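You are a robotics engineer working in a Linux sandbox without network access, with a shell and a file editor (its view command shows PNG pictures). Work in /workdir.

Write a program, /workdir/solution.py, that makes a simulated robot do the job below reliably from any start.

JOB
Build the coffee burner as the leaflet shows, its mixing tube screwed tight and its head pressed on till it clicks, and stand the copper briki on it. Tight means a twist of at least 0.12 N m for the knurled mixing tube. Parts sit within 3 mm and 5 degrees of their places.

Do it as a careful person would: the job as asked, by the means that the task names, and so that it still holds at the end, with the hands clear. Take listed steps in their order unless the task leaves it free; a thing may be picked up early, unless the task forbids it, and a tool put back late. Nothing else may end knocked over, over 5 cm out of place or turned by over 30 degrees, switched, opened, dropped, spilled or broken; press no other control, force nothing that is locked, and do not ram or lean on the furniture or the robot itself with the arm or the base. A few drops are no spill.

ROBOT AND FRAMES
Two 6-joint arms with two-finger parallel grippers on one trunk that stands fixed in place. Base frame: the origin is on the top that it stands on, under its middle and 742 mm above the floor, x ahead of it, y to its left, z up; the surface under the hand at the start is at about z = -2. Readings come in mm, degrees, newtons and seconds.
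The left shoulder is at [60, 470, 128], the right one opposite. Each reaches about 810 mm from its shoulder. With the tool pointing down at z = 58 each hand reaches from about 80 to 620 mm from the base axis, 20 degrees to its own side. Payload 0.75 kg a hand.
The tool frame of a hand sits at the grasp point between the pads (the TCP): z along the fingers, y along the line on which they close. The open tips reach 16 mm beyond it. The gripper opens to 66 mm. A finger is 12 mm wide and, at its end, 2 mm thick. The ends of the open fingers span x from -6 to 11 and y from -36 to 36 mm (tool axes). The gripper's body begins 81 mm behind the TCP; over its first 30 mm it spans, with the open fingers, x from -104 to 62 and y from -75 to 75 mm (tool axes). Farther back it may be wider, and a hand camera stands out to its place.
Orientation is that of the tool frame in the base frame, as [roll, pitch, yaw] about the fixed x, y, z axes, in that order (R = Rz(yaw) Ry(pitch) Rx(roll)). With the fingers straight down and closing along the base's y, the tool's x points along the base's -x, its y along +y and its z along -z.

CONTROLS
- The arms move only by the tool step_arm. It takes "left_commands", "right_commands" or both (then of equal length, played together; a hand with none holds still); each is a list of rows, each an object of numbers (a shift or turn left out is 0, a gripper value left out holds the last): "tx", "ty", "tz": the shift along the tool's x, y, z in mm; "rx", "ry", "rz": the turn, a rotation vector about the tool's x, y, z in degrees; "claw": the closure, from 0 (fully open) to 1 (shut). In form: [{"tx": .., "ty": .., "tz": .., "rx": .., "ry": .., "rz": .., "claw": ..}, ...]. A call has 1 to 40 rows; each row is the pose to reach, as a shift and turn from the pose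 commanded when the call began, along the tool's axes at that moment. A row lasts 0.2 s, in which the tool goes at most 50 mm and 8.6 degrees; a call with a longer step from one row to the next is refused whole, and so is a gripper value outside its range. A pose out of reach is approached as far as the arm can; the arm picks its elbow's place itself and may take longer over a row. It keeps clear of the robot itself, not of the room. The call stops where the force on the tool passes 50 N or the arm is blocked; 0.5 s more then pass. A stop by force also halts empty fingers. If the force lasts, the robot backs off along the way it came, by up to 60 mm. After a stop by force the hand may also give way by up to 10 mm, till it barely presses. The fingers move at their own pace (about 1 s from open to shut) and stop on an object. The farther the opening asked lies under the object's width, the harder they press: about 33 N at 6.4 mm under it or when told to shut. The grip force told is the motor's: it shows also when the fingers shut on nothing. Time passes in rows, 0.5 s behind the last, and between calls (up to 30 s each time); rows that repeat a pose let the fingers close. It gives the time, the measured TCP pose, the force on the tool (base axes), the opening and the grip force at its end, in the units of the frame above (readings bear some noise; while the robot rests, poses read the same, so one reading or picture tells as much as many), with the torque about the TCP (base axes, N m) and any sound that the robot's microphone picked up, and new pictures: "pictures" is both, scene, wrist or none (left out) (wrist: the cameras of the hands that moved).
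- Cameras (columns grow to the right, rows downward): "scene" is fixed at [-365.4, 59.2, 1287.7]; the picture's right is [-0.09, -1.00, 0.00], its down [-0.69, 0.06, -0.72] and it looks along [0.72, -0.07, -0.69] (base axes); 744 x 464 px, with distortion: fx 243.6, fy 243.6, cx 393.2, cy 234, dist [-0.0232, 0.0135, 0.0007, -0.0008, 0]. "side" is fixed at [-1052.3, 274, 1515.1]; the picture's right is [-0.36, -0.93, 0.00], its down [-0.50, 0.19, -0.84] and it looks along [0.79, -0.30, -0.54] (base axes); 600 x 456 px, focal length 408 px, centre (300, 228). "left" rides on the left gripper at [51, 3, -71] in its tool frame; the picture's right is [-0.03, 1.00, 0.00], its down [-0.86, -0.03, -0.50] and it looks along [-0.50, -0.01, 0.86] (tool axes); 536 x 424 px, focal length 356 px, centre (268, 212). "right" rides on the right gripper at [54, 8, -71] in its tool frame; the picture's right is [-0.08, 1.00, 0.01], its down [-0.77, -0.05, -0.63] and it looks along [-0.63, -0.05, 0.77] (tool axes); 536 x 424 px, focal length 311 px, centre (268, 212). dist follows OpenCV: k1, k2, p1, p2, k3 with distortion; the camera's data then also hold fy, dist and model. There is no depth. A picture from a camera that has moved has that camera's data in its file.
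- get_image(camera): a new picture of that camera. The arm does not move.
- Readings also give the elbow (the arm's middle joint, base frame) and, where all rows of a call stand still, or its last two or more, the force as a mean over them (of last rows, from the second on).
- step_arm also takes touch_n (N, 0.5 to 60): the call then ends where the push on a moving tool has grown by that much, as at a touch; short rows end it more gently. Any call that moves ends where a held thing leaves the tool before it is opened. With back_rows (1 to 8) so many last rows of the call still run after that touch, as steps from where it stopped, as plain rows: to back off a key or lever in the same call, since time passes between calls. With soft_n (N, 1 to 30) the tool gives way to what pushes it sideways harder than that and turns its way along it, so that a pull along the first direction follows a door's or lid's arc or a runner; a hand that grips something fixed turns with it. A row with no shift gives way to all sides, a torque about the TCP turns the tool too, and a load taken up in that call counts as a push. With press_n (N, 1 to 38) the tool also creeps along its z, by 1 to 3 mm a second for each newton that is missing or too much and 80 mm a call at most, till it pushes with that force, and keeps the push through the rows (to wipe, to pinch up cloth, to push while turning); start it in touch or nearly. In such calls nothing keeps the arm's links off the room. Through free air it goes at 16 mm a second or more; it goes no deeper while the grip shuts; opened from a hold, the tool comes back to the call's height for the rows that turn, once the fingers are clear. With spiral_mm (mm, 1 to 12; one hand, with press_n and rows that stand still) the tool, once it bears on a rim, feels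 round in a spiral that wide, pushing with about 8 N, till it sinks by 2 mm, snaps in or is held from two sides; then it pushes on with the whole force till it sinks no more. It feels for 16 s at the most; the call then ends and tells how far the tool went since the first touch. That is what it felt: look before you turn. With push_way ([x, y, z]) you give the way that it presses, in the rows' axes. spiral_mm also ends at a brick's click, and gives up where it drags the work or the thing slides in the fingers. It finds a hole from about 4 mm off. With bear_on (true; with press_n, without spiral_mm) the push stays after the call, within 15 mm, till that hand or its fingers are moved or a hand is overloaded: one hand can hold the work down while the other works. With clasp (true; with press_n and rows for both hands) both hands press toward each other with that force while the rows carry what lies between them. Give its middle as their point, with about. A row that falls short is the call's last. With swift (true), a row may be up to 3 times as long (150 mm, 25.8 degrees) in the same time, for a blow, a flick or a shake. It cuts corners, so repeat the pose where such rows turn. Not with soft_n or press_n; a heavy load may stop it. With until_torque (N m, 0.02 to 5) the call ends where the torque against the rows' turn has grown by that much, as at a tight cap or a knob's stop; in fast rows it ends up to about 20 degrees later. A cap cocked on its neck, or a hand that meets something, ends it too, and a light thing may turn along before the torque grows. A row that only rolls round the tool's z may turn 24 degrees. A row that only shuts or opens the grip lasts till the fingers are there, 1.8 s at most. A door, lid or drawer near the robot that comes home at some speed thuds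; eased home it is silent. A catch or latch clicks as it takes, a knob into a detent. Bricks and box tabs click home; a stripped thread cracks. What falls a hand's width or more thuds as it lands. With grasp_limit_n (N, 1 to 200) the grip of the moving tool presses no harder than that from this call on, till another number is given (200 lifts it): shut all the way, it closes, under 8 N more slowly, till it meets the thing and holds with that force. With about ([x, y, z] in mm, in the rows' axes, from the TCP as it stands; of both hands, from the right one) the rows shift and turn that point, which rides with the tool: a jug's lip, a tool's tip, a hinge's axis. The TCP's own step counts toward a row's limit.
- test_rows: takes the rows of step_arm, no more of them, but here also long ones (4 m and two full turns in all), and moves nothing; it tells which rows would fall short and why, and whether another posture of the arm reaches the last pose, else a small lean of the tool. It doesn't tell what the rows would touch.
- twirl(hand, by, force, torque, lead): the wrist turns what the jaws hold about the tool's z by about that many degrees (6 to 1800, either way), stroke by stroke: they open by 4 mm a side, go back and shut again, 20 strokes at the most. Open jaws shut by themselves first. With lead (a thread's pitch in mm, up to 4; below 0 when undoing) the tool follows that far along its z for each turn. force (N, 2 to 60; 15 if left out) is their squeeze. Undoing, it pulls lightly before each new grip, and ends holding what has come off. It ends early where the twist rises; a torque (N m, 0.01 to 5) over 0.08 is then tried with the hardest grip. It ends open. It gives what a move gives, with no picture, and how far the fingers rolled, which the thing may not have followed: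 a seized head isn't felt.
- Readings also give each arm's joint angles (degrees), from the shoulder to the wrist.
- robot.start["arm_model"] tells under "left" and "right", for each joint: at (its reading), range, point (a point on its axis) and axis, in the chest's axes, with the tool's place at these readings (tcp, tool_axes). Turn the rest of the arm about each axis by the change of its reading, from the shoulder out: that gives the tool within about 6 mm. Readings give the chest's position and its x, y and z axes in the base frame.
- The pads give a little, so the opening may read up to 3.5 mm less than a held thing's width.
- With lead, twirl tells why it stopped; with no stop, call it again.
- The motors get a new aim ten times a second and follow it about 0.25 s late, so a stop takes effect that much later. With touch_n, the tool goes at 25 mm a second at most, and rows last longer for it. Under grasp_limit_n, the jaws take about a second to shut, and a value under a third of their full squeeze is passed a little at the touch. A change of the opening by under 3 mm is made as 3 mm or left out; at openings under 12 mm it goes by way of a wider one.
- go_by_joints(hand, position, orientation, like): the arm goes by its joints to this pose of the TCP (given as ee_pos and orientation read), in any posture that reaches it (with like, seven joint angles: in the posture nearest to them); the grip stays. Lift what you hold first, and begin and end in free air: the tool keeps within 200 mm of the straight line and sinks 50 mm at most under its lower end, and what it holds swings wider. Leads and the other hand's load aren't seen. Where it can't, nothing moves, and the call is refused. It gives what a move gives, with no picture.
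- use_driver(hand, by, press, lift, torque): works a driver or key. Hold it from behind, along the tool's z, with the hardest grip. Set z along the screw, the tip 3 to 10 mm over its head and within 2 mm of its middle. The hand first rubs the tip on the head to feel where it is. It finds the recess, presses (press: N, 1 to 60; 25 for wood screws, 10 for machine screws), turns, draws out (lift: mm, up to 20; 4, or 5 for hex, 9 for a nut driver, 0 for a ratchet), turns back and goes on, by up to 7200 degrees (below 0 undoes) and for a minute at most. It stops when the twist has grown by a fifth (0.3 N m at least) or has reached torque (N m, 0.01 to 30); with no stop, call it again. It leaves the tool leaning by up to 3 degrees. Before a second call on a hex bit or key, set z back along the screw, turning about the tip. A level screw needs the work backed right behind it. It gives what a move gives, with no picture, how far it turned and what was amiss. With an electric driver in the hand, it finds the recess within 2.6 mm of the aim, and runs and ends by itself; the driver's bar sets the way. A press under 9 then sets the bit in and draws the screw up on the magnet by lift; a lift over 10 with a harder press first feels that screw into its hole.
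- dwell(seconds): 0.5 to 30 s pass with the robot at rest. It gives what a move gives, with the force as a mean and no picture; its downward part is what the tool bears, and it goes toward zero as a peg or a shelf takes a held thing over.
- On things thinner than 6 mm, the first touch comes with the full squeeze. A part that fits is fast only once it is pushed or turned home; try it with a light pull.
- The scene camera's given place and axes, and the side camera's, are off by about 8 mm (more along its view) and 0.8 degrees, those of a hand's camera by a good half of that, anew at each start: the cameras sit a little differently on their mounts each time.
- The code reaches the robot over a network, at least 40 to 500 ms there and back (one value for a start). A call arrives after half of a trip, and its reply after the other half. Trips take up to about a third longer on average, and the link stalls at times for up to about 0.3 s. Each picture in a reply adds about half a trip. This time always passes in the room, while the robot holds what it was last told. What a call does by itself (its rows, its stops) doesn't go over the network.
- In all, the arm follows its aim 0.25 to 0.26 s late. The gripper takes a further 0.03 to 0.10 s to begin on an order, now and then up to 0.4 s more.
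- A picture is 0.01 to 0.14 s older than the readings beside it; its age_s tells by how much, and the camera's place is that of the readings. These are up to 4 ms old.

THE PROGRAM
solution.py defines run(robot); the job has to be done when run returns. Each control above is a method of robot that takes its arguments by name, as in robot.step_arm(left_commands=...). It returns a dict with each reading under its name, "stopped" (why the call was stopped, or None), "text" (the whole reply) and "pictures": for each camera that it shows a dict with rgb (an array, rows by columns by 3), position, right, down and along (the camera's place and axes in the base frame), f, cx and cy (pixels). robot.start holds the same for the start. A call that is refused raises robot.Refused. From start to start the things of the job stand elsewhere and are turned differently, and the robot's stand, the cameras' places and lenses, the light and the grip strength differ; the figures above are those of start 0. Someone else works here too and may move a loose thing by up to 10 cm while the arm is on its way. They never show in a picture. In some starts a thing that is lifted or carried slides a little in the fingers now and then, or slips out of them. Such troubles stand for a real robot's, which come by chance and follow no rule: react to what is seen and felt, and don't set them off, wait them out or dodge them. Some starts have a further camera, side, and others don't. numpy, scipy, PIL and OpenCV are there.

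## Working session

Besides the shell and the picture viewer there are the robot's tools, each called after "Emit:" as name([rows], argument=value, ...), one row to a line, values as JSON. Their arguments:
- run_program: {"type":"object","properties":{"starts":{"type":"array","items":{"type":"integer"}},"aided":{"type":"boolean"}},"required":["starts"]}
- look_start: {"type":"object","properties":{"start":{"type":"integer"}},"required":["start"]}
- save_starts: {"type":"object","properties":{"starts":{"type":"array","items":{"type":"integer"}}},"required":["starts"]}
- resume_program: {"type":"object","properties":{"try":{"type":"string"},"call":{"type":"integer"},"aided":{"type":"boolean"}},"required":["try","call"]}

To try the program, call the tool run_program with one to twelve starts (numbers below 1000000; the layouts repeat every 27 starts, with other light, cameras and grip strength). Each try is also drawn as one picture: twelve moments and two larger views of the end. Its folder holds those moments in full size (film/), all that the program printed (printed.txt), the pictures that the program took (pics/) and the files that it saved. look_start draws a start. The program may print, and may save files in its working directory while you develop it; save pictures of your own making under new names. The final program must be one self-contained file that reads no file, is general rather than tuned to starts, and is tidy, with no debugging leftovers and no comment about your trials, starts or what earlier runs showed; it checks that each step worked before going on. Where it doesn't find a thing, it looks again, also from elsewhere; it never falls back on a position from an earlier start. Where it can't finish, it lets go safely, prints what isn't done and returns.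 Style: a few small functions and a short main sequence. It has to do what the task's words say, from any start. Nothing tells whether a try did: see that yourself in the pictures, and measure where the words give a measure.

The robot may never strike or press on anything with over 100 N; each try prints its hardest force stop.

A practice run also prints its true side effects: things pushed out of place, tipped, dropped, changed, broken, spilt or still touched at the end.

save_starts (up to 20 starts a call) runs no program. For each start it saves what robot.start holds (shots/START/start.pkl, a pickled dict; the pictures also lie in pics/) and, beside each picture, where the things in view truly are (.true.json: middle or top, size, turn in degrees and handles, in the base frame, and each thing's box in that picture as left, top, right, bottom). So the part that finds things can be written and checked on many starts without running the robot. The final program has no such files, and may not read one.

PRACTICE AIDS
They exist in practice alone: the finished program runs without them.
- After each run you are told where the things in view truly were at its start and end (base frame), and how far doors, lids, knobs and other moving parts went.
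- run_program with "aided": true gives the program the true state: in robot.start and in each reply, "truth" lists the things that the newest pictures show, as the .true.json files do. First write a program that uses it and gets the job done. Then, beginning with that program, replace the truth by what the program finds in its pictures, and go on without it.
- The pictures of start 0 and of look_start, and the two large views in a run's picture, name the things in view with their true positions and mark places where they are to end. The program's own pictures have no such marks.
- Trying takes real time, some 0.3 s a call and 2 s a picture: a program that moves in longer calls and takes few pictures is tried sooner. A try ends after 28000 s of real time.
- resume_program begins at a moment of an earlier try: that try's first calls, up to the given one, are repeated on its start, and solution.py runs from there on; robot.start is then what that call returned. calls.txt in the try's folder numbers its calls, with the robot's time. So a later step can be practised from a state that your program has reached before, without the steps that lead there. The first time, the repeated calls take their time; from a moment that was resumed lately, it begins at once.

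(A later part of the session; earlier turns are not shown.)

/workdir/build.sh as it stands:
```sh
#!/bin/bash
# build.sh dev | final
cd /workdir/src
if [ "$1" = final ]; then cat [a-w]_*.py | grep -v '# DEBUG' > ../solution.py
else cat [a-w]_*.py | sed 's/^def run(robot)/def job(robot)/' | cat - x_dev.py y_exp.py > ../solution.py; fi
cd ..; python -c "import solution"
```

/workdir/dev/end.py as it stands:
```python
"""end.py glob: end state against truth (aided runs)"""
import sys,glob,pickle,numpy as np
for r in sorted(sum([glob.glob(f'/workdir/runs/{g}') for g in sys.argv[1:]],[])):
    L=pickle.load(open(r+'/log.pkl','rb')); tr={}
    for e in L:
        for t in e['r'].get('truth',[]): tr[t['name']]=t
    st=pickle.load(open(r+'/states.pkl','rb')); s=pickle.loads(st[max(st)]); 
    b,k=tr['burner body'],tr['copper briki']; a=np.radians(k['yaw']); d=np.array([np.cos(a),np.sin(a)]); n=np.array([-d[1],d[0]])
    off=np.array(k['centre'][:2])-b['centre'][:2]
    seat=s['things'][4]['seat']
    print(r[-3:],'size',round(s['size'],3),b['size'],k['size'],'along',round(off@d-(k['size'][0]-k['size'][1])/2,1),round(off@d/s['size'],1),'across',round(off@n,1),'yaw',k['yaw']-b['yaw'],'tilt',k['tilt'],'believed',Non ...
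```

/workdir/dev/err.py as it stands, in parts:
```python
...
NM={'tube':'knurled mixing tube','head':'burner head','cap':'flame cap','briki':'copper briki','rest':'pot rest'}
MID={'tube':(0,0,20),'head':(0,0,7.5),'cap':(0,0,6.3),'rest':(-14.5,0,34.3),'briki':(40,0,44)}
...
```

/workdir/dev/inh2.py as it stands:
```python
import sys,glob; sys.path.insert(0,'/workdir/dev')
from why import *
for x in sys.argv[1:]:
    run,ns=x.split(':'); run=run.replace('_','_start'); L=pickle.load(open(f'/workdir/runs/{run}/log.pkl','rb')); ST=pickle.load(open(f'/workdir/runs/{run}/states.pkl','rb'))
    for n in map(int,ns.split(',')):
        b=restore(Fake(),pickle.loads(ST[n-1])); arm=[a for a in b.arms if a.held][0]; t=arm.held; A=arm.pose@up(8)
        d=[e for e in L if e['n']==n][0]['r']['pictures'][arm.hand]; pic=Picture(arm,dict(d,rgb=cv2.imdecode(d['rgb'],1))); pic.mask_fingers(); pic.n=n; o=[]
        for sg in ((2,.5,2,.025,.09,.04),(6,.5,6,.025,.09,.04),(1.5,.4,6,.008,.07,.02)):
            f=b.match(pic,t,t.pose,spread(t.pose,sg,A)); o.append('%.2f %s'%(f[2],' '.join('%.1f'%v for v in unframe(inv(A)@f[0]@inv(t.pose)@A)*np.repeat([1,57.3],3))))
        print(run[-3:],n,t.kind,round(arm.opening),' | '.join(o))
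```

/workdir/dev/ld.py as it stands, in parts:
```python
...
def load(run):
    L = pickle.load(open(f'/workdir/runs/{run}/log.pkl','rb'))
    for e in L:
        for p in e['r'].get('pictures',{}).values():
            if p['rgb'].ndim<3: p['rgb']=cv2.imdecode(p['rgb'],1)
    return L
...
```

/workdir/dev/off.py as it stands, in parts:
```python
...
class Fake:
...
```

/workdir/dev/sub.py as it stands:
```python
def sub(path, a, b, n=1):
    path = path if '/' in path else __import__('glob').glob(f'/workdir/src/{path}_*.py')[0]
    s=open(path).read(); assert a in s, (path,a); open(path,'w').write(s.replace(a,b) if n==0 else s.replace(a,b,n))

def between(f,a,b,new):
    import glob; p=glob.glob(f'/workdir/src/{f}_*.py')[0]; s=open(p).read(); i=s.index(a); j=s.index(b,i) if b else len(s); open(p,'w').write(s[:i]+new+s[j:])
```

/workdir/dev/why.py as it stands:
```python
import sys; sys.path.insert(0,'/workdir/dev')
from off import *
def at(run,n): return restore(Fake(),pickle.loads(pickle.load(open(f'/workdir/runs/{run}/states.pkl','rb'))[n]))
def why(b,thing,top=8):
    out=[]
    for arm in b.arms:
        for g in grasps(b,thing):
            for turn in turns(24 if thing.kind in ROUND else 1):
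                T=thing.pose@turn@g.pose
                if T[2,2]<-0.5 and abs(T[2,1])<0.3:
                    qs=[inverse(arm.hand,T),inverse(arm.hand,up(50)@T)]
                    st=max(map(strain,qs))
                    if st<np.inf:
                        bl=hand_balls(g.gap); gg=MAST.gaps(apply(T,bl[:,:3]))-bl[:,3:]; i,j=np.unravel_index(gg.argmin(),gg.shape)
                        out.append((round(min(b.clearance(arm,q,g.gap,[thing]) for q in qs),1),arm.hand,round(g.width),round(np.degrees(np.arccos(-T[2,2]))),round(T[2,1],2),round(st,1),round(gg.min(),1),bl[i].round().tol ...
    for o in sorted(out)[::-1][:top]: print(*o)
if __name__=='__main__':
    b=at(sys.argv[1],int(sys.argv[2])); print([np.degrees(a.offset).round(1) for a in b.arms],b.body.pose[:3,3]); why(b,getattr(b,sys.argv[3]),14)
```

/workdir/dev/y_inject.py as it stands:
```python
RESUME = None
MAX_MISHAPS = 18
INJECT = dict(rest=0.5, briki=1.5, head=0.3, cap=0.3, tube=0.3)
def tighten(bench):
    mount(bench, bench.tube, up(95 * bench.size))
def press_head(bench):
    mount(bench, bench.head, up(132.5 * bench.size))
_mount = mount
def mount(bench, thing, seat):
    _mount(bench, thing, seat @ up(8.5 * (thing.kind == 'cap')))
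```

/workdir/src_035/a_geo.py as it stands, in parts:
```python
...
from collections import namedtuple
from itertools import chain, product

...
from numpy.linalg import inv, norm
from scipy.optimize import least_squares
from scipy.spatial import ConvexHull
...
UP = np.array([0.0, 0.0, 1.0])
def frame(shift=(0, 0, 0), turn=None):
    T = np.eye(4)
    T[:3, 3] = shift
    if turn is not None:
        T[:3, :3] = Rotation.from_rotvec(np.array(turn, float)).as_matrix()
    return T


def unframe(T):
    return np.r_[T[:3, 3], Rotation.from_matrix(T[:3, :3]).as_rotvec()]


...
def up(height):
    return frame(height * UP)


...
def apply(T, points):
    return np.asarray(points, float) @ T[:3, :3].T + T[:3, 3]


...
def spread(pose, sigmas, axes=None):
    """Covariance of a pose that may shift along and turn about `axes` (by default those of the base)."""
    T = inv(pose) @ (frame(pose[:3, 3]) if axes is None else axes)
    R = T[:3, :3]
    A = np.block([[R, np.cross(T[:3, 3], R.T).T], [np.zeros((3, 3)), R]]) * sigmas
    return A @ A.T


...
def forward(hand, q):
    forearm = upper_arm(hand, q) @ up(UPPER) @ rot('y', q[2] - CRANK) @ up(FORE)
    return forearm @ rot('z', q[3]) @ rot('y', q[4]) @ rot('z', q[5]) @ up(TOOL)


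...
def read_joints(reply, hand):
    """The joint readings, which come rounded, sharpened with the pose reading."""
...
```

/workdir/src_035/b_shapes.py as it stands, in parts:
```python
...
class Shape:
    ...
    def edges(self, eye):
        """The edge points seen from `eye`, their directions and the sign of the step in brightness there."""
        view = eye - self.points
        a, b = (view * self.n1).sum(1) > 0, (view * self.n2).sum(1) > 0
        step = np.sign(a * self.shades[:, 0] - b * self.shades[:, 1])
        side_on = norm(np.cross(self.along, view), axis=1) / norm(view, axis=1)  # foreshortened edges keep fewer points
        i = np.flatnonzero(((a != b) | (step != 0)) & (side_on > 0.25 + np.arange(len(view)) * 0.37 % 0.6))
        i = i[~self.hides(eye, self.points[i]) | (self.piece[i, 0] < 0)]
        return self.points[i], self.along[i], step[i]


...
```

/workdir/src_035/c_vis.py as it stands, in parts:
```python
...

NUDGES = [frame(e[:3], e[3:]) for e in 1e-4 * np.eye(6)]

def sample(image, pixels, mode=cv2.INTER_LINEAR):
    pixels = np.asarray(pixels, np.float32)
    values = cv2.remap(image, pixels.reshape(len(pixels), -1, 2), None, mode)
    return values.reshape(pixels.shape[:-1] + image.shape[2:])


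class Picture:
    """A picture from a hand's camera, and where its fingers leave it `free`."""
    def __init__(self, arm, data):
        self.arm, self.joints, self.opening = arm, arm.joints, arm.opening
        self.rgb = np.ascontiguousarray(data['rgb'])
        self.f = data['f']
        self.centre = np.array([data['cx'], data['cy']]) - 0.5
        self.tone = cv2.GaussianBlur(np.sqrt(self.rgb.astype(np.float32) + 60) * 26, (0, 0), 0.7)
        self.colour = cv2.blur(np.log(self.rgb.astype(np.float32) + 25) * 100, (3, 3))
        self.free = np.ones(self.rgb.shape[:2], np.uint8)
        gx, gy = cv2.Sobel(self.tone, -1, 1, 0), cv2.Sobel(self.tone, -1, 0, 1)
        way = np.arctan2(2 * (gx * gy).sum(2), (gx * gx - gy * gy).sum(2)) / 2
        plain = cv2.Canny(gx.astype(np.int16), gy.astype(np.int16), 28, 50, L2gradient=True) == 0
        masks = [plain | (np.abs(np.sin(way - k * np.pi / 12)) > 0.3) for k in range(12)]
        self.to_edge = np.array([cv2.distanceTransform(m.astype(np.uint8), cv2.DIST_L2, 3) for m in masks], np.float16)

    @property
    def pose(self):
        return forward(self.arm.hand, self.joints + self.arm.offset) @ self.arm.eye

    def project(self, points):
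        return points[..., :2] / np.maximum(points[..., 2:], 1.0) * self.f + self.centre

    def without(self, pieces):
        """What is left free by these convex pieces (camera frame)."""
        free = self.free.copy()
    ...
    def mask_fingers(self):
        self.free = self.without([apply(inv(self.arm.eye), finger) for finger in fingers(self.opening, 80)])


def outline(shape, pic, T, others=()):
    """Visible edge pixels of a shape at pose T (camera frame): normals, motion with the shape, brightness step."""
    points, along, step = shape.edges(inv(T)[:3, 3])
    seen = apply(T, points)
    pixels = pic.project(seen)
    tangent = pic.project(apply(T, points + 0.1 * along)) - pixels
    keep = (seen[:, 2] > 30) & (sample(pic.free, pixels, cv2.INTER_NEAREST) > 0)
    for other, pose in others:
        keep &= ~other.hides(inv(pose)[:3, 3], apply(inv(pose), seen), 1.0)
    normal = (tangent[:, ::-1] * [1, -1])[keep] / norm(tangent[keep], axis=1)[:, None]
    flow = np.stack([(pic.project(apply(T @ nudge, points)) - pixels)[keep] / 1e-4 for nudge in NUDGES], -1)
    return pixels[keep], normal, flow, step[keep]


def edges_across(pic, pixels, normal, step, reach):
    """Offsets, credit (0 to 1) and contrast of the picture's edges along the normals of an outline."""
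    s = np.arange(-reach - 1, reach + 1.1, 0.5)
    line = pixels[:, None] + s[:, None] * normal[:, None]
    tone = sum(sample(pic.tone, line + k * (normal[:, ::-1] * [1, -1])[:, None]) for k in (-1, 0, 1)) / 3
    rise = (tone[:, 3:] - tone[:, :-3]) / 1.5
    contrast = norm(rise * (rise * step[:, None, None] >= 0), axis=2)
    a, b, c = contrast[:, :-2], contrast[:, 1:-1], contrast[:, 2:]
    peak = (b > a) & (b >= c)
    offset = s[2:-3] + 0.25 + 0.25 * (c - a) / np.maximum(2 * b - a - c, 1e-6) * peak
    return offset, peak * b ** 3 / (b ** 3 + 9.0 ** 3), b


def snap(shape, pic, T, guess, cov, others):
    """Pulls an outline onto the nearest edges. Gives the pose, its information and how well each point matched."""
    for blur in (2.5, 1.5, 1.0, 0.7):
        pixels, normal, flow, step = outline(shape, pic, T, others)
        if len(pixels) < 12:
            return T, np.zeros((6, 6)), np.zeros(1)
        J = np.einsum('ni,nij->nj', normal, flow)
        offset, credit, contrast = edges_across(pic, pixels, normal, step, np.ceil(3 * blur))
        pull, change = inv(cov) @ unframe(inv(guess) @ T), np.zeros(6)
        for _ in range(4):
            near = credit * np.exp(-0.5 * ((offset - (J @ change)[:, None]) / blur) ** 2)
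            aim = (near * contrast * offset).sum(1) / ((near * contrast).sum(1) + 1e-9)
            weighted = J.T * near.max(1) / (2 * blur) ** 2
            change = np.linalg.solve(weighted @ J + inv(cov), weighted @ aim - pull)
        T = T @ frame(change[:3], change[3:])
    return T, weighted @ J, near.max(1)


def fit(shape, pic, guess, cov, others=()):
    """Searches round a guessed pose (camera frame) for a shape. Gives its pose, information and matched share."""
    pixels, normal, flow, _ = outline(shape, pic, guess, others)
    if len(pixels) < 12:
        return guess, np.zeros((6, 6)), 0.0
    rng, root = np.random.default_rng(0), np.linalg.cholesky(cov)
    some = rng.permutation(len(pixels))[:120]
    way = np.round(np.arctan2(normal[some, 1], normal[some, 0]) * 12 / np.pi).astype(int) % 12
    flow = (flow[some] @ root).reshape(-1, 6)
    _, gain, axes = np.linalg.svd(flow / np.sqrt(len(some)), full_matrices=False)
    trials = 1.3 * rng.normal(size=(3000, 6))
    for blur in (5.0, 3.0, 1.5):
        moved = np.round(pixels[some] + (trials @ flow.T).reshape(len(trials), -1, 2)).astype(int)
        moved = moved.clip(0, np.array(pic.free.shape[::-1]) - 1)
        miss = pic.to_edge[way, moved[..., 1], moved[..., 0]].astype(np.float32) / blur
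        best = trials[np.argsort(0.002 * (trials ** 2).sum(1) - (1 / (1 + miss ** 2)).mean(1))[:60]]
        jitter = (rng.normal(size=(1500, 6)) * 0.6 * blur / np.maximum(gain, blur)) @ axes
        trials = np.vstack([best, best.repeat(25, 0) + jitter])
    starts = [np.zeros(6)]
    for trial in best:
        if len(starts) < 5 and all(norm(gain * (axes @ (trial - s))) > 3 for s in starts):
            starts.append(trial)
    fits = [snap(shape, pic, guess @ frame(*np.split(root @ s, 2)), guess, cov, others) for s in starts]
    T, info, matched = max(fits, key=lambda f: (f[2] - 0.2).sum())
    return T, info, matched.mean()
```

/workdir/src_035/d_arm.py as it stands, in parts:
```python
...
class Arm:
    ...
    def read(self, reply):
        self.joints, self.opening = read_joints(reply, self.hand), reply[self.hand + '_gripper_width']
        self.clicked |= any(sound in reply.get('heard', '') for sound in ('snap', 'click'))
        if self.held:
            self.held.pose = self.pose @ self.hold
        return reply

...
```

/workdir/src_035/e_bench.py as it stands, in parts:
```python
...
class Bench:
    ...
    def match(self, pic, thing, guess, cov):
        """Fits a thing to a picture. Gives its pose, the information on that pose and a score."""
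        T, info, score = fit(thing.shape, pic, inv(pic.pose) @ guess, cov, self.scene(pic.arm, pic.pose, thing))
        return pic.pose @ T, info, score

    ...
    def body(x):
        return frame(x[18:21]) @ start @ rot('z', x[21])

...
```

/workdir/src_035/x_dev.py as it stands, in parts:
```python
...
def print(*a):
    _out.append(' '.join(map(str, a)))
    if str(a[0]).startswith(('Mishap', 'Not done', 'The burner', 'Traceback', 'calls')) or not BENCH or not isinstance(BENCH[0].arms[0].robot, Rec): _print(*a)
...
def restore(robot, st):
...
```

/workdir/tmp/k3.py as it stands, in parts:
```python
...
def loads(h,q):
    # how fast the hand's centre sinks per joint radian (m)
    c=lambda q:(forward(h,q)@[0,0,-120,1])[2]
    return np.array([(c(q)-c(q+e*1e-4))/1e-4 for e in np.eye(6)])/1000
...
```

```bash
cd /workdir && python - <<'E'
import sys; sys.path.insert(0,'dev')
from sub import sub, between
f='src/c_vis.py'
s=open(f).read()
a=s.index("        self.tone = cv2.Gauss"); b=s.index("    @property\n    def pose")
s=s[:a]+'''        self.colour = cv2.blur(np.log(self.rgb + np.float32(25)) * 100, (3, 3)).astype(np.int16)
        self.free = np.ones(self.rgb.shape[:2], np.uint8)

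'''+s[b:]
s=s.replace('''def outline(shape''','''@lru_cache(6)
def edge_maps(pic):
    """A picture's smoothed tones and, for each of twelve directions, each pixel's distance to such an edge."""
    tone = cv2.GaussianBlur(np.sqrt(pic.rgb + np.float32(60)) * 26, (0, 0), 0.7)
    gx, gy = cv2.Sobel(tone, -1, 1, 0), cv2.Sobel(tone, -1, 0, 1)
    way = np.arctan2(2 * (gx * gy).sum(2), (gx * gx - gy * gy).sum(2)) / 2
    plain = cv2.Canny(gx.astype(np.int16), gy.astype(np.int16), 28, 50, L2gradient=True) == 0
    masks = [plain | (np.abs(np.sin(way - k * np.pi / 12)) > 0.3) for k in range(12)]
    return tone, np.array([cv2.distanceTransform(m.astype(np.uint8), cv2.DIST_L2, 3) for m in masks], np.float16)


def outline(shape''')
s=s.replace("sample(pic.tone, line","sample(edge_maps(pic)[0], line").replace("pic.to_edge[way","edge_maps(pic)[1][way")
open(f,'w').write(s)
sub('src/a_geo.py',"from itertools","from functools import lru_cache\nfrom itertools")
E
./build.sh; python -c "
import numpy as np; print(np.__version__, (np.zeros(3,np.uint8)+np.float32(25)).dtype)"; python dev/err.py 036_start236 572 624 | cut -c1-90; grep "land" runs/036_start236/out.txt | sed -n '/#583/,/#62/p' | head -20
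```

```text
2.3.5 float32
572 rest [ 0.9 -0.8 -0.7] tilt 0 0.2 z -1.6 [1.2, 8.4, -0.4] lag [-0.01  1.41  0.07 -0.47 
573 rest [ 0.2 -0.4 -0.1] tilt 1 0.5 z 38.9 [-0.8, -0.9, -3.9] lag [ 0.01  2.64  0.97  0.0
574 rest [ 2.3  1.1 -0.3] tilt 1 0.9 z 153.7 [-1.0, -1.5, 1.3] lag [-0.43 -0.08  0.13 -0.6
575 rest [ 2.1  0.6 -1. ] tilt 1 0.5 z 132.1 [0.2, -0.9, 2.1] lag [-0.2   0.19  0.1  -0.61
576 rest [ 5.7  0.3 -4.7] tilt 1 6.4 z 131.0 None lag [-0.2   0.19  0.1  -0.61 -0.13  0.22
577 rest [ 4.5  0.7 -4.6] tilt 28 21.2 z 158.5 [-1.7, -4.9, 2.2] lag [-0.04  1.12 -0.52 -0
578 rest [ 5.6  0.5 -4.1] tilt 28 20.1 z 159.1 None lag [-0.04  1.12 -0.52 -0.12  0.77  0.
579 rest [ 6.8  0.4 -3.7] tilt 8 0.2 z 133.7 [-0.5, 6.1, -1.9] lag [ 0.13  0.51  0.42 -0.2
580 rest [ 6.8  0.7 -3.9] tilt 8 0.3 z 112.5 [-0.7, -1.0, 2.0] lag [-0.17  0.6  -0.53 -0.6
581 rest [ 7.2  0.6 -3.3] tilt 7 1.1 z 110.4 [-0.4, 6.0, -2.1] lag [-0.01  0.52  0.55 -0.4
582 rest [ 7.2  0.3 -3.2] tilt 8 0.8 z 110.4 [0.3, -1.1, -2.8] lag [ 0.    1.61  0.5  -0.1
583 rest [ 7.4  0.3 -3.4] tilt 7 1.8 z 105.3 [-1.1, 5.4, 0.5] lag [-0.02  0.22  0.59 -0.08
584 rest [ 6.9  0.1 -3.6] tilt 7 2.3 z 105.3 [-0.4, 3.5, 6.2] lag [ 0.02 -0.28  0.28  0.24
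585 rest [ 6.7  0.3 -3.9] tilt 7 2.7 z 105.2 [0.3, 4.4, 5.4] lag [0.   0.02 0.07 0.48 0.41
586 rest [ 7.3  0.4 -4.3] tilt 6 3.1 z 105.0 [-0.6, 6.0, 6.4] lag [ 0.01 -0.27  0.29  0.2 
587 rest [ 7.3  0.1 -4.1] tilt 6 3.2 z 130.1 [-0.2, -0.6, -3.3] lag [-0.01  1.62  0.68 -0.
588 rest [ 7.2  0.1 -3.9] tilt 8 0.3 z 132.6 [-2.2, 4.9, -2.0] lag [-0.48  0.22  1.01 -0.3
589 rest [ 8.   0.1 -4.2] tilt 8 1.0 z 132.6 None lag [-0.48  0.22  1.01 -0.39  0.24 -0.37
590 rest [ 8.7  0.5 -4.9] tilt 8 0.7 z 106.7 [-1.6, -6.7, -0.1] lag [ 0.47  1.13  0.01 -0.
591 rest [ 8.7  0.5 -4.9] tilt 8 0.7 z 106.7 None lag [ 0.47  1.13  0.01 -0.26  0.12  0.68
592 rest [ 7.   0.7 -4.4] tilt 31 22.0 z 158.8 [-0.5, 0.1, -3.2] lag [-0.02  1.34  0.85 -0
593 rest [ 7.2  1.  -5.1] tilt 31 20.8 z 158.2 None lag [-0.02  1.34  0.85 -0.09 -0.09 -0.
594 rest [ 8.3  0.2 -4.9] tilt 10 0.3 z 133.6 [-0.6, 5.6, -3.8] lag [-0.    0.18  0.95 -0.
595 rest [ 8.2  0.1 -5.2] tilt 10 0.4 z 112.3 [0.6, -0.9, 2.8] lag [ 0.05  0.12  0.21 -0.3
596 rest [ 8.7  0.8 -4.7] tilt 10 0.4 z 110.7 [0.4, 1.4, 0.7] lag [ 0.    0.32  0.59 -0.16
597 rest [ 8.1  0.2 -4.8] tilt 10 0.3 z 110.7 [1.0, 0.8, -0.4] lag [-0.02  0.84  0.6  -0.1
598 rest [ 7.9  0.5 -4.9] tilt 10 0.2 z 110.6 [-0.4, 5.0, -2.3] lag [-0.    0.83  0.57 -0.
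599 rest [ 7.9  0.4 -4.9] tilt 10 0.3 z 110.6 [-0.3, -0.1, -1.2] lag [-0.    0.8   0.57 -0
600 rest [ 7.9  0.9 -4.8] tilt 10 0.1 z 110.7 [-1.0, 2.5, -2.1] lag [-0.01  0.82  0.58 -0.
601 rest [ 8.3  0.3 -4.7] tilt 10 0.3 z 110.8 [1.0, 2.2, -3.3] lag [ 0.03  0.83  0.61 -0.5
602 rest [ 8.2  0.1 -4.6] tilt 10 0.3 z 110.9 [0.1, 0.9, -1.7] lag [-0.01  0.81  0.58 -0.2
603 rest [ 8.2  0.1 -4.6] tilt 10 0.3 z 110.9 [1.0, 1.1, -1.0] lag [ 0.    0.82  0.58 -0.2
604 rest [ 8.2  0.1 -4.6] tilt 10 0.3 z 110.9 [0.2, 0.4, -0.7] lag [ 0.    0.82  0.58 -0.2
605 rest [ 8.2  0.1 -4.6] tilt 10 0.3 z 110.9 [0.2, 1.3, -0.3] lag [ 0.    0.82  0.58 -0.2
606 rest [ 8.2  0.1 -4.6] tilt 10 0.3 z 110.8 [-0.5, 3.4, -2.4] lag [-0.01  0.82  0.58 -0.
607 rest [ 8.2  0.1 -4.6] tilt 10 0.3 z 110.8 [-0.9, 3.4, -1.5] lag [ 0.    0.82  0.58 -0.
608 rest [ 8.2  0.1 -4.6] tilt 10 0.3 z 110.8 [0.4, 3.5, -1.1] lag [ 0.    0.82  0.58 -0.2
609 rest [ 8.2  0.1 -4.6] tilt 10 0.3 z 110.8 [-0.4, 2.8, -2.0] lag [ 0.    0.82  0.58 -0.
610 rest [ 8.2  0.1 -4.6] tilt 10 0.3 z 110.8 [-0.3, 2.4, -1.2] lag [ 0.    0.82  0.58 -0.
611 rest [ 8.2  0.1 -4.6] tilt 10 0.3 z 110.8 [1.0, 2.7, -1.7] lag [ 0.    0.82  0.58 -0.2
612 rest [ 8.2  0.7 -5.1] tilt 10 0.8 z 105.4 [-0.5, 2.1, -0.4] lag [ 0.    0.21  0.57 -0.
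613 rest [ 8.6  0.4 -4.4] tilt 10 2.0 z 98.2 [-1.8, 4.3, -0.7] lag [-0.09  0.49  0.57 -0.4
614 rest [ 9.   0.1 -5.1] tilt 9 2.8 z 93.7 [-0.9, 2.1, 0.5] lag [-0.08  0.11  0.57 -0.17 
615 rest [ 9.5  1.4 -5.2] tilt 10 4.1 z 86.8 [-1.1, 5.0, -1.2] lag [-0.01  0.44  0.58 -0.4
616 rest [ 9.3  1.6 -5.1] tilt 10 4.4 z 85.0 [-0.6, 3.6, 0.5] lag [-0.03  0.27  0.59 -0.17
617 rest [ 9.2  1.7 -5.1] tilt 10 4.6 z 85.1 [-0.2, 5.7, 2.5] lag [-0.09  0.1   0.47 -0.07
      #583 land 19.9 [-0.09  0.99]
      #584 land 19.8 [1.79 0.87]
      #586 land 19.4 [4.31 0.82]
      #612 land 20.0 [-0.74  0.87]
      #613 land 12.8 [-2.5   1.54]
      #614 land 8.2 [-3.07  2.15]
      #615 land 1.2 [-4.54  3.37]
      #616 land -0.7 [-4.81  3.62]
      #617 land -0.6 [-4.91  3.76]
      #692 land 21.3 [0.18 0.45]
      #693 land 16.5 [0.5  0.47]
      #694 land 11.7 [1.14 0.31]
      #695 land 5.2 [ 0.82 -1.15]
      #696 land 3.0 [ 1.04 -0.57]
      #697 land 3.0 [ 1.1  -0.08]
      #746 land 21.2 [-0.41  0.67]
      #747 land 20.5 [-0.63  0.64]
      #748 land 20.1 [-0.74  0.78]
      #750 land 10.8 [-0.99 -0.13]
      #751 land 5.5 [-1.77  0.84]
```

```bash
cd /workdir && python dev/ms.py 036_236:565,576,593,624,673,963
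```

```text
Traceback (most recent call last):
  File "/workdir/dev/ms.py", line 11, in <module>
    e=[e for e in L if e['n']==n and e['r']['pictures']][0]; p=list(e['r']['pictures'].values())[0]; it=[]; txt=''; rgb=cv2.imdecode(p['rgb'],1); free=None
      ~~~~~~~~~~~~~~~~~~~~~~~~~~~~~~~~~~~~~~~~~~~~~~~~~~^^^
IndexError: list index out of range
```

```bash
cd /workdir && python dev/ms.py 036_236:565,576,593,624 && python dev/inh2.py 036_236:576
```

```text
236 576 rest 3 0.84 -0.8 -0.2 0.2 0.5 -5.0 0.3 | 0.90 -2.1 -0.2 1.5 0.4 -3.6 0.2 | 0.88 0.6 -0.2 6.5 0.2 -4.4 -0.1
```

View /workdir/tmp/a.png

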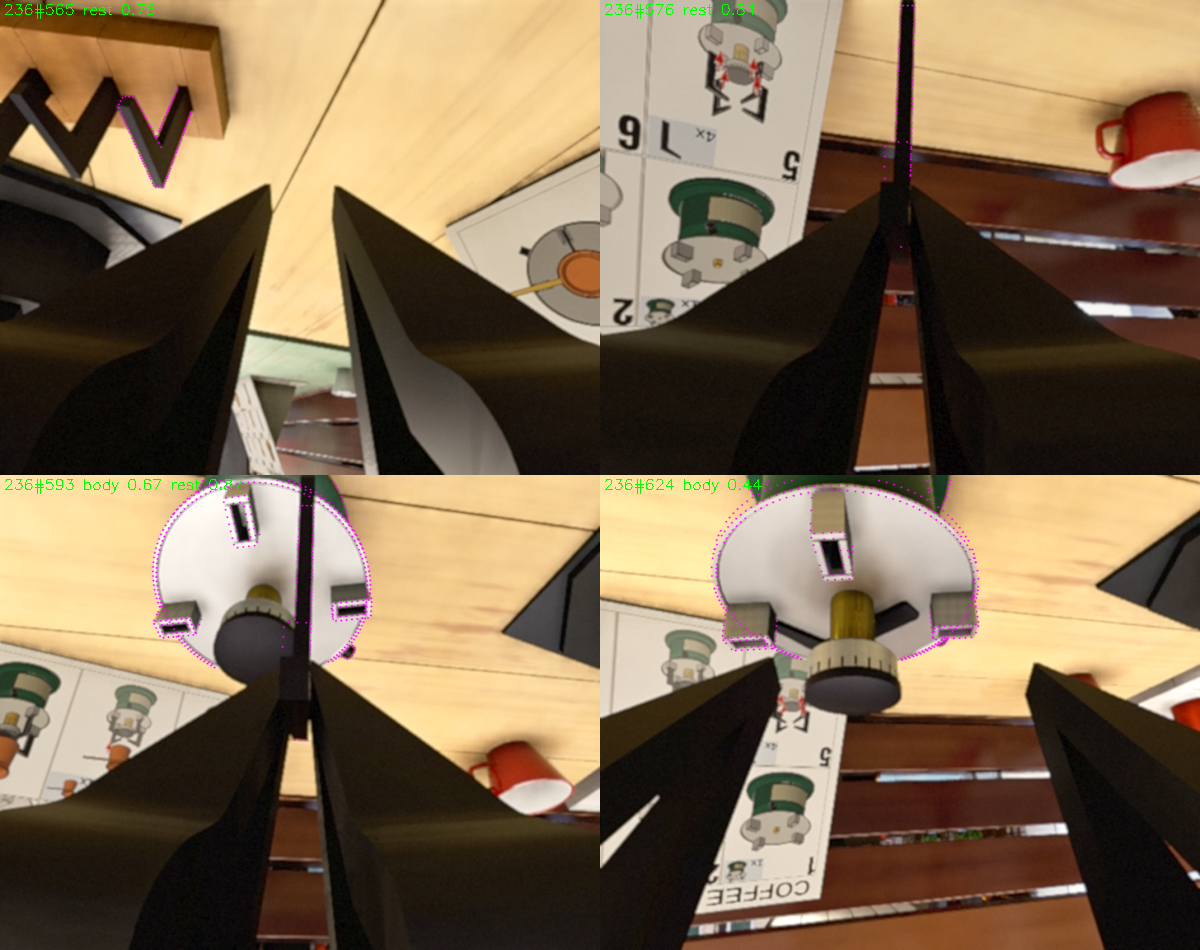

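```bash
cd /workdir && cat > dev/inh3.py <<'E'
"""inh3.py: cases (state, picture, true middle in the tool frame) of first in-hand looks -> tmp/inh.pkl"""
import sys,glob,os; sys.path.insert(0,'/workdir/dev')
from why import *
from err import NM,MID
C=[]
for run in sorted(sum([glob.glob(f'/workdir/runs/{g}') for g in sys.argv[1:]],[])):
    if not os.path.exists(run+'/log.pkl'): continue
    L={e['n']:e for e in pickle.load(open(run+'/log.pkl','rb'))}; ST=pickle.load(open(run+'/states.pkl','rb'))
    for blk in open(run+'/out.txt').read().split('== ')[1:]:
        h=blk.split('\n')[0].split(); ls=blk.split('\n')
        if ' grip ' not in blk or 'in hand' not in blk or ' over ' not in blk or 'look body' not in blk: continue
        n=int([l for l in ls if 'in hand' in l][0].split()[0][1:]); m=int([l for l in ls if ' over ' in l][0].split()[0][1:])
        s=pickle.loads(ST[m]); body=s['things'][0]['pose']; a=[a for a in s['arms'] if a['held']][0]; t=s['things'][a['held']]; est=[]
        for k in range(n,m+1):
            r=L[k]['r']
            if a['hand']+'_ee_pos' not in r: continue
            T=forward(a['hand'],read_joints(r,a['hand'])+a['offset']); c=apply(T@a['hold'],np.array(MID[t['kind']])*s['size'])
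            if (T@a['hold'])[2,2]<.998 or norm((T@a['hold']-t['pose'])[:2,3])>8: continue
            tb=[x for x in r['truth'] if x['name']=='burner body']; tt=[x for x in r['truth'] if x['name']==NM[t['kind']]]
            if not tb or not tt: continue
            x=min(tt,key=lambda x:norm(x['centre']-c)); est.append(apply(inv(T),np.array(x['centre'])-(*tb[0]['centre'][:2],tb[0]['foot_top_z'][0])+body[:3,3])); tilt=x['tilt']
        if est: C.append(dict(name=run[-3:],n=n,kind=t['kind'],lean=np.degrees(np.arctan2(a['hold'][0,2],-a['hold'][2,2])),w=float(h[8]),st=ST[n-1],pic=L[n]['r']['pictures'][a['hand']],true=np.mean(est,0),tilt=tilt,hold=a['hold']))
pickle.dump(C,open('/workdir/tmp/inh.pkl','wb')); print(len(C))
E
python dev/inh3.py '03[0-6]*'
python - <<'E'
import sys; sys.path.insert(0,'dev')
from sub import sub
sub('src/b_shapes.py','their directions and the sign of the step in brightness there."""','their directions, and the signs of the steps in brightness and in depth there."""')
sub('src/b_shapes.py','return self.points[i], self.along[i], step[i]','return self.points[i], self.along[i], np.c_[step, 1 * a - b][i]')
f='src/c_vis.py'
s=open(f).read()
a=s.index("    for blur in (2.5, 1.5, 1.0, 0.7):"); b=s.index("def fit(")
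s=s[:a]+'''    prior = block_diag(inv(cov), 1 / BLOOM ** 2)
    for blur in (2.5, 1.5, 1.0, 0.7):
        pixels, normal, flow, steps = outline(shape, pic, T, others)
        if len(pixels) < 12:
            return T, np.zeros((6, 6)), np.zeros(1)
        J = np.c_[np.einsum('ni,nij->nj', normal, flow), steps[:, 1]]
        offset, credit, contrast = edges_across(pic, pixels, normal, steps[:, 0], np.ceil(3 * blur))
        pull, change = prior[:, :6] @ unframe(inv(guess) @ T), np.zeros(7)
        for _ in range(4):
            near = credit * np.exp(-0.5 * ((offset - (J @ change)[:, None]) / blur) ** 2)
            aim = (near * contrast * offset).sum(1) / ((near * contrast).sum(1) + 1e-9)
            weighted = J.T * near.max(1) / (2 * blur) ** 2
            change = np.linalg.solve(weighted @ J + prior, weighted @ aim - pull)
        T = T @ frame(change[:3], change[3:6])
    BL[:] = [change[6]]  # DEBUG
    return T, (weighted @ J)[:6, :6], near.max(1)


'''+s[b:]
s=s.replace("NUDGES = ","BLOOM = 0.5  # by how many pixels blur may swell or shrink an outline\nBL = []  # DEBUG\nNUDGES = ",1)
open(f,'w').write(s)
E
./build.sh; cat > dev/inh4.py <<'E'
import sys; sys.path.insert(0,'/workdir/dev')
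from why import *
from err import MID
C=pickle.load(open('/workdir/tmp/inh.pkl','rb'))
def cases(f=lambda c:True):
    for c in sorted(filter(f,C),key=lambda c:(c['kind'],round(c['w']/9),c['lean'])):
        b=restore(Fake(),pickle.loads(c['st'])); arm=[a for a in b.arms if a.held][0]
        pic=Picture(arm,dict(c['pic'],rgb=cv2.imdecode(c['pic']['rgb'],1))); pic.mask_fingers(); pic.n=c['n']; yield c,b,arm,pic
def err(c,b,arm,pose):
    d=apply(pose,np.array(MID[c['kind']])*b.size)-apply(arm.pose,c['true']); v=arm.pose[:3,1]; A=arm.pose
    return np.r_[d@np.cross(UP,v),d@v,np.degrees(unframe(inv(A)@pose@inv(A@arm.hold)@A)[3:5])]
if __name__=='__main__':
  for c,b,arm,pic in cases(lambda c:c['kind']=='rest' and c['w']<20):
    t=arm.held; o=['%5.1f %4.1f'%tuple(err(c,b,arm,t.pose)[:2])]
    for bl,sg in ((.001,(2,.4,2,.008,.08,.03)),(.5,(2,.4,2,.008,.08,.03)),(.5,(1.5,.4,1.5,.008,.02,.03))):
        S.BLOOM=bl; f=b.match(pic,t,t.pose,spread(t.pose,sg,arm.pose@up(8))); e=err(c,b,arm,f[0]); o.append('%.2f %4.1f %4.1f r%4.1f'%(f[2],e[0],e[1],e[3]))
    print(c['name'],c['n'],'w%.0f l%3.0f t%d'%(c['w'],c['lean'],c['tilt']),' | '.join(o),'%.1f'%S.BL[0])
E
python dev/inh4.py
```

```text
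215Traceback (most recent call last):
  File "/workdir/dev/inh4.py", line 16, in <module>
    S.BLOOM=bl; f=b.match(pic,t,t.pose,spread(t.pose,sg,arm.pose@up(8))); e=err(c,b,arm,f[0]); o.append('%.2f %4.1f %4.1f r%4.1f'%(f[2],e[0],e[1],e[3]))
                  ~~~~~~~^^^^^^^^^^^^^^^^^^^^^^^^^^^^^^^^^^^^^^^^^^^^^^^
  File "/workdir/solution.py", line 1585, in match
    r = _match(self, pic, thing, guess, cov)
  File "/workdir/solution.py", line 579, in match
    T, info, score = fit(thing.shape, pic, inv(pic.pose) @ guess, cov, self.scene(pic.arm, pic.pose, thing))
                     ~~~^^^^^^^^^^^^^^^^^^^^^^^^^^^^^^^^^^^^^^^^^^^^^^^^^^^^^^^^^^^^^^^^^^^^^^^^^^^^^^^^^^^^
  File "/workdir/solution.py", line 370, in fit
    fits = [snap(shape, pic, guess @ frame(*np.split(root @ s, 2)), guess, cov, others) for s in starts]
            ~~~~^^^^^^^^^^^^^^^^^^^^^^^^^^^^^^^^^^^^^^^^^^^^^^^^^^^^^^^^^^^^^^^^^^^^^^^
  File "/workdir/solution.py", line 330, in snap
    prior = block_diag(inv(cov), 1 / BLOOM ** 2)
            ^^^^^^^^^^
NameError: name 'block_diag' is not defined
```

```bash
cd /workdir && sed -i 's/^from scipy.optimize/from scipy.linalg import block_diag\nfrom scipy.optimize/' src/a_geo.py && ./build.sh && python dev/inh4.py
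```

```text
214 426 w4 l-41 t2   0.0 -1.3 | 0.97 -0.8 -1.2 r-0.3 | 0.98 -0.1 -1.2 r 0.1 | 0.98 -0.0 -1.2 r 0.1 0.2
222 499 w4 l-39 t2   0.9  0.3 | 0.72 -0.6  0.6 r-1.8 | 0.74  0.1  0.6 r-1.5 | 0.73  0.7  0.6 r-0.1 0.3
222 439 w4 l-38 t3   0.5 -0.5 | 0.92 -1.8 -0.2 r-1.4 | 0.90 -0.7 -0.1 r-1.3 | 0.89  0.1 -0.1 r-0.8 0.5
226 524 w4 l-37 t4   1.1 -0.0 | 0.61 -2.7 -0.1 r-4.4 | 0.73 -2.0 -0.3 r-4.4 | 0.63  0.6  0.1 r-0.2 0.6
236 576 w4 l-32 t8  -2.2  0.9 | 0.82 -6.3  0.6 r-6.6 | 0.86 -4.0  0.7 r-2.9 | 0.93 -2.7  0.7 r-0.3 0.5
225 676 w4 l-24 t1  -0.9 -0.6 | 0.87 -1.9 -0.3 r-0.9 | 0.89 -1.5 -0.4 r-0.8 | 0.89 -1.6 -0.4 r-0.3 0.3
239 547 w4 l-23 t1  -0.1  0.7 | 0.94 -2.2  0.8 r-1.7 | 0.96 -1.9  0.8 r-2.0 | 0.90 -0.1  0.8 r 0.0 0.4
218 327 w4 l-21 t2  -1.1 -1.5 | 0.75 -0.9 -1.5 r-1.4 | 0.75 -0.8 -1.5 r-1.4 | 0.76 -1.0 -1.6 r-1.3 0.1
208 517 w4 l-11 t2  -0.9 -1.0 | 0.80 -2.3 -1.2 r-1.2 | 0.88 -2.0 -1.1 r-1.2 | 0.83 -1.4 -1.1 r-0.5 0.3
213 589 w4 l-11 t1  -0.5 -0.5 | 0.79 -0.8 -0.6 r-1.0 | 0.79 -0.8 -0.6 r-1.0 | 0.79 -0.8 -0.6 r-1.0 -0.0
218 512 w4 l -9 t4   3.0  0.1 | 0.69  1.7  0.2 r-4.5 | 0.71  2.2  0.0 r-4.4 | 0.62  1.4  0.2 r-0.7 0.2
218 439 w4 l -7 t3   3.0  0.3 | 0.71  0.5  0.7 r-4.4 | 0.67  1.5  0.5 r-4.1 | 0.59  4.0  0.3 r-0.6 0.5
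219 570 w4 l -2 t2  -0.4 -0.1 | 0.78 -2.2 -0.1 r 0.2 | 0.95 -1.5 -0.1 r-0.2 | 0.94 -1.5 -0.1 r-0.2 0.4
219 535 w4 l -0 t1  -0.7  0.1 | 0.86 -0.9 -0.2 r 0.6 | 0.87 -0.6 -0.2 r 0.4 | 0.87 -0.5 -0.2 r 0.2 0.2
217 331 w4 l -0 t1  -1.3 -0.8 | 0.93 -0.9 -0.7 r 0.8 | 0.95 -0.6 -0.7 r 0.7 | 0.96 -0.4 -0.7 r 0.3 0.2
219 489 w4 l  1 t1  -0.4 -0.7 | 0.92 -1.8 -0.9 r-0.9 | 0.92 -1.6 -0.9 r-1.0 | 0.92 -1.8 -0.9 r-0.6 0.1
217 369 w4 l  2 t2   1.2 -0.4 | 0.57  5.8 -0.5 r 7.2 | 0.57  5.7 -0.5 r 7.2 | 0.63 -0.5 -0.4 r-0.7 0.1
218 788 w4 l 11 t0  -0.2  1.3 | 0.77 -1.4  1.6 r 0.8 | 0.77 -1.4  1.5 r 0.8 | 0.72 -1.0  1.7 r-0.5 -0.1
233 616 w4 l 19 t5  -0.2 -0.2 | 0.90 -0.1 -0.2 r 2.1 | 0.97 -0.4 -0.2 r 0.7 | 0.97 -0.5 -0.2 r 0.0 0.3
217 223 w4 l 21 t4  -3.7 -0.8 | 0.92 -2.7 -0.9 r 1.9 | 0.98 -3.1 -0.9 r-0.9 | 0.97 -2.8 -0.9 r-0.2 0.3
219 669 w14 l-49 t1  -3.1  0.2 | 0.79 -3.0  0.3 r 0.4 | 0.79 -2.8  0.3 r 0.2 | 0.79 -2.8  0.3 r 0.2 0.1
214 564 w14 l-48 t1  -0.8 -0.1 | 0.94 -0.8 -0.2 r-0.2 | 0.94 -1.0 -0.2 r 0.0 | 0.94 -1.0 -0.2 r-0.0 -0.1
223 752 w14 l-46 t3   0.5  0.2 | 0.90 -1.5  0.3 r-2.5 | 0.90 -1.3  0.3 r-2.7 | 0.87 -2.0  0.3 r-1.1 0.1
236 860 w14 l 52 t2  -1.2  0.3 | 0.81  1.1  0.3 r-3.0 | 0.82  1.2  0.4 r-3.0 | 0.80  1.2  0.4 r-2.8 -0.1
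```

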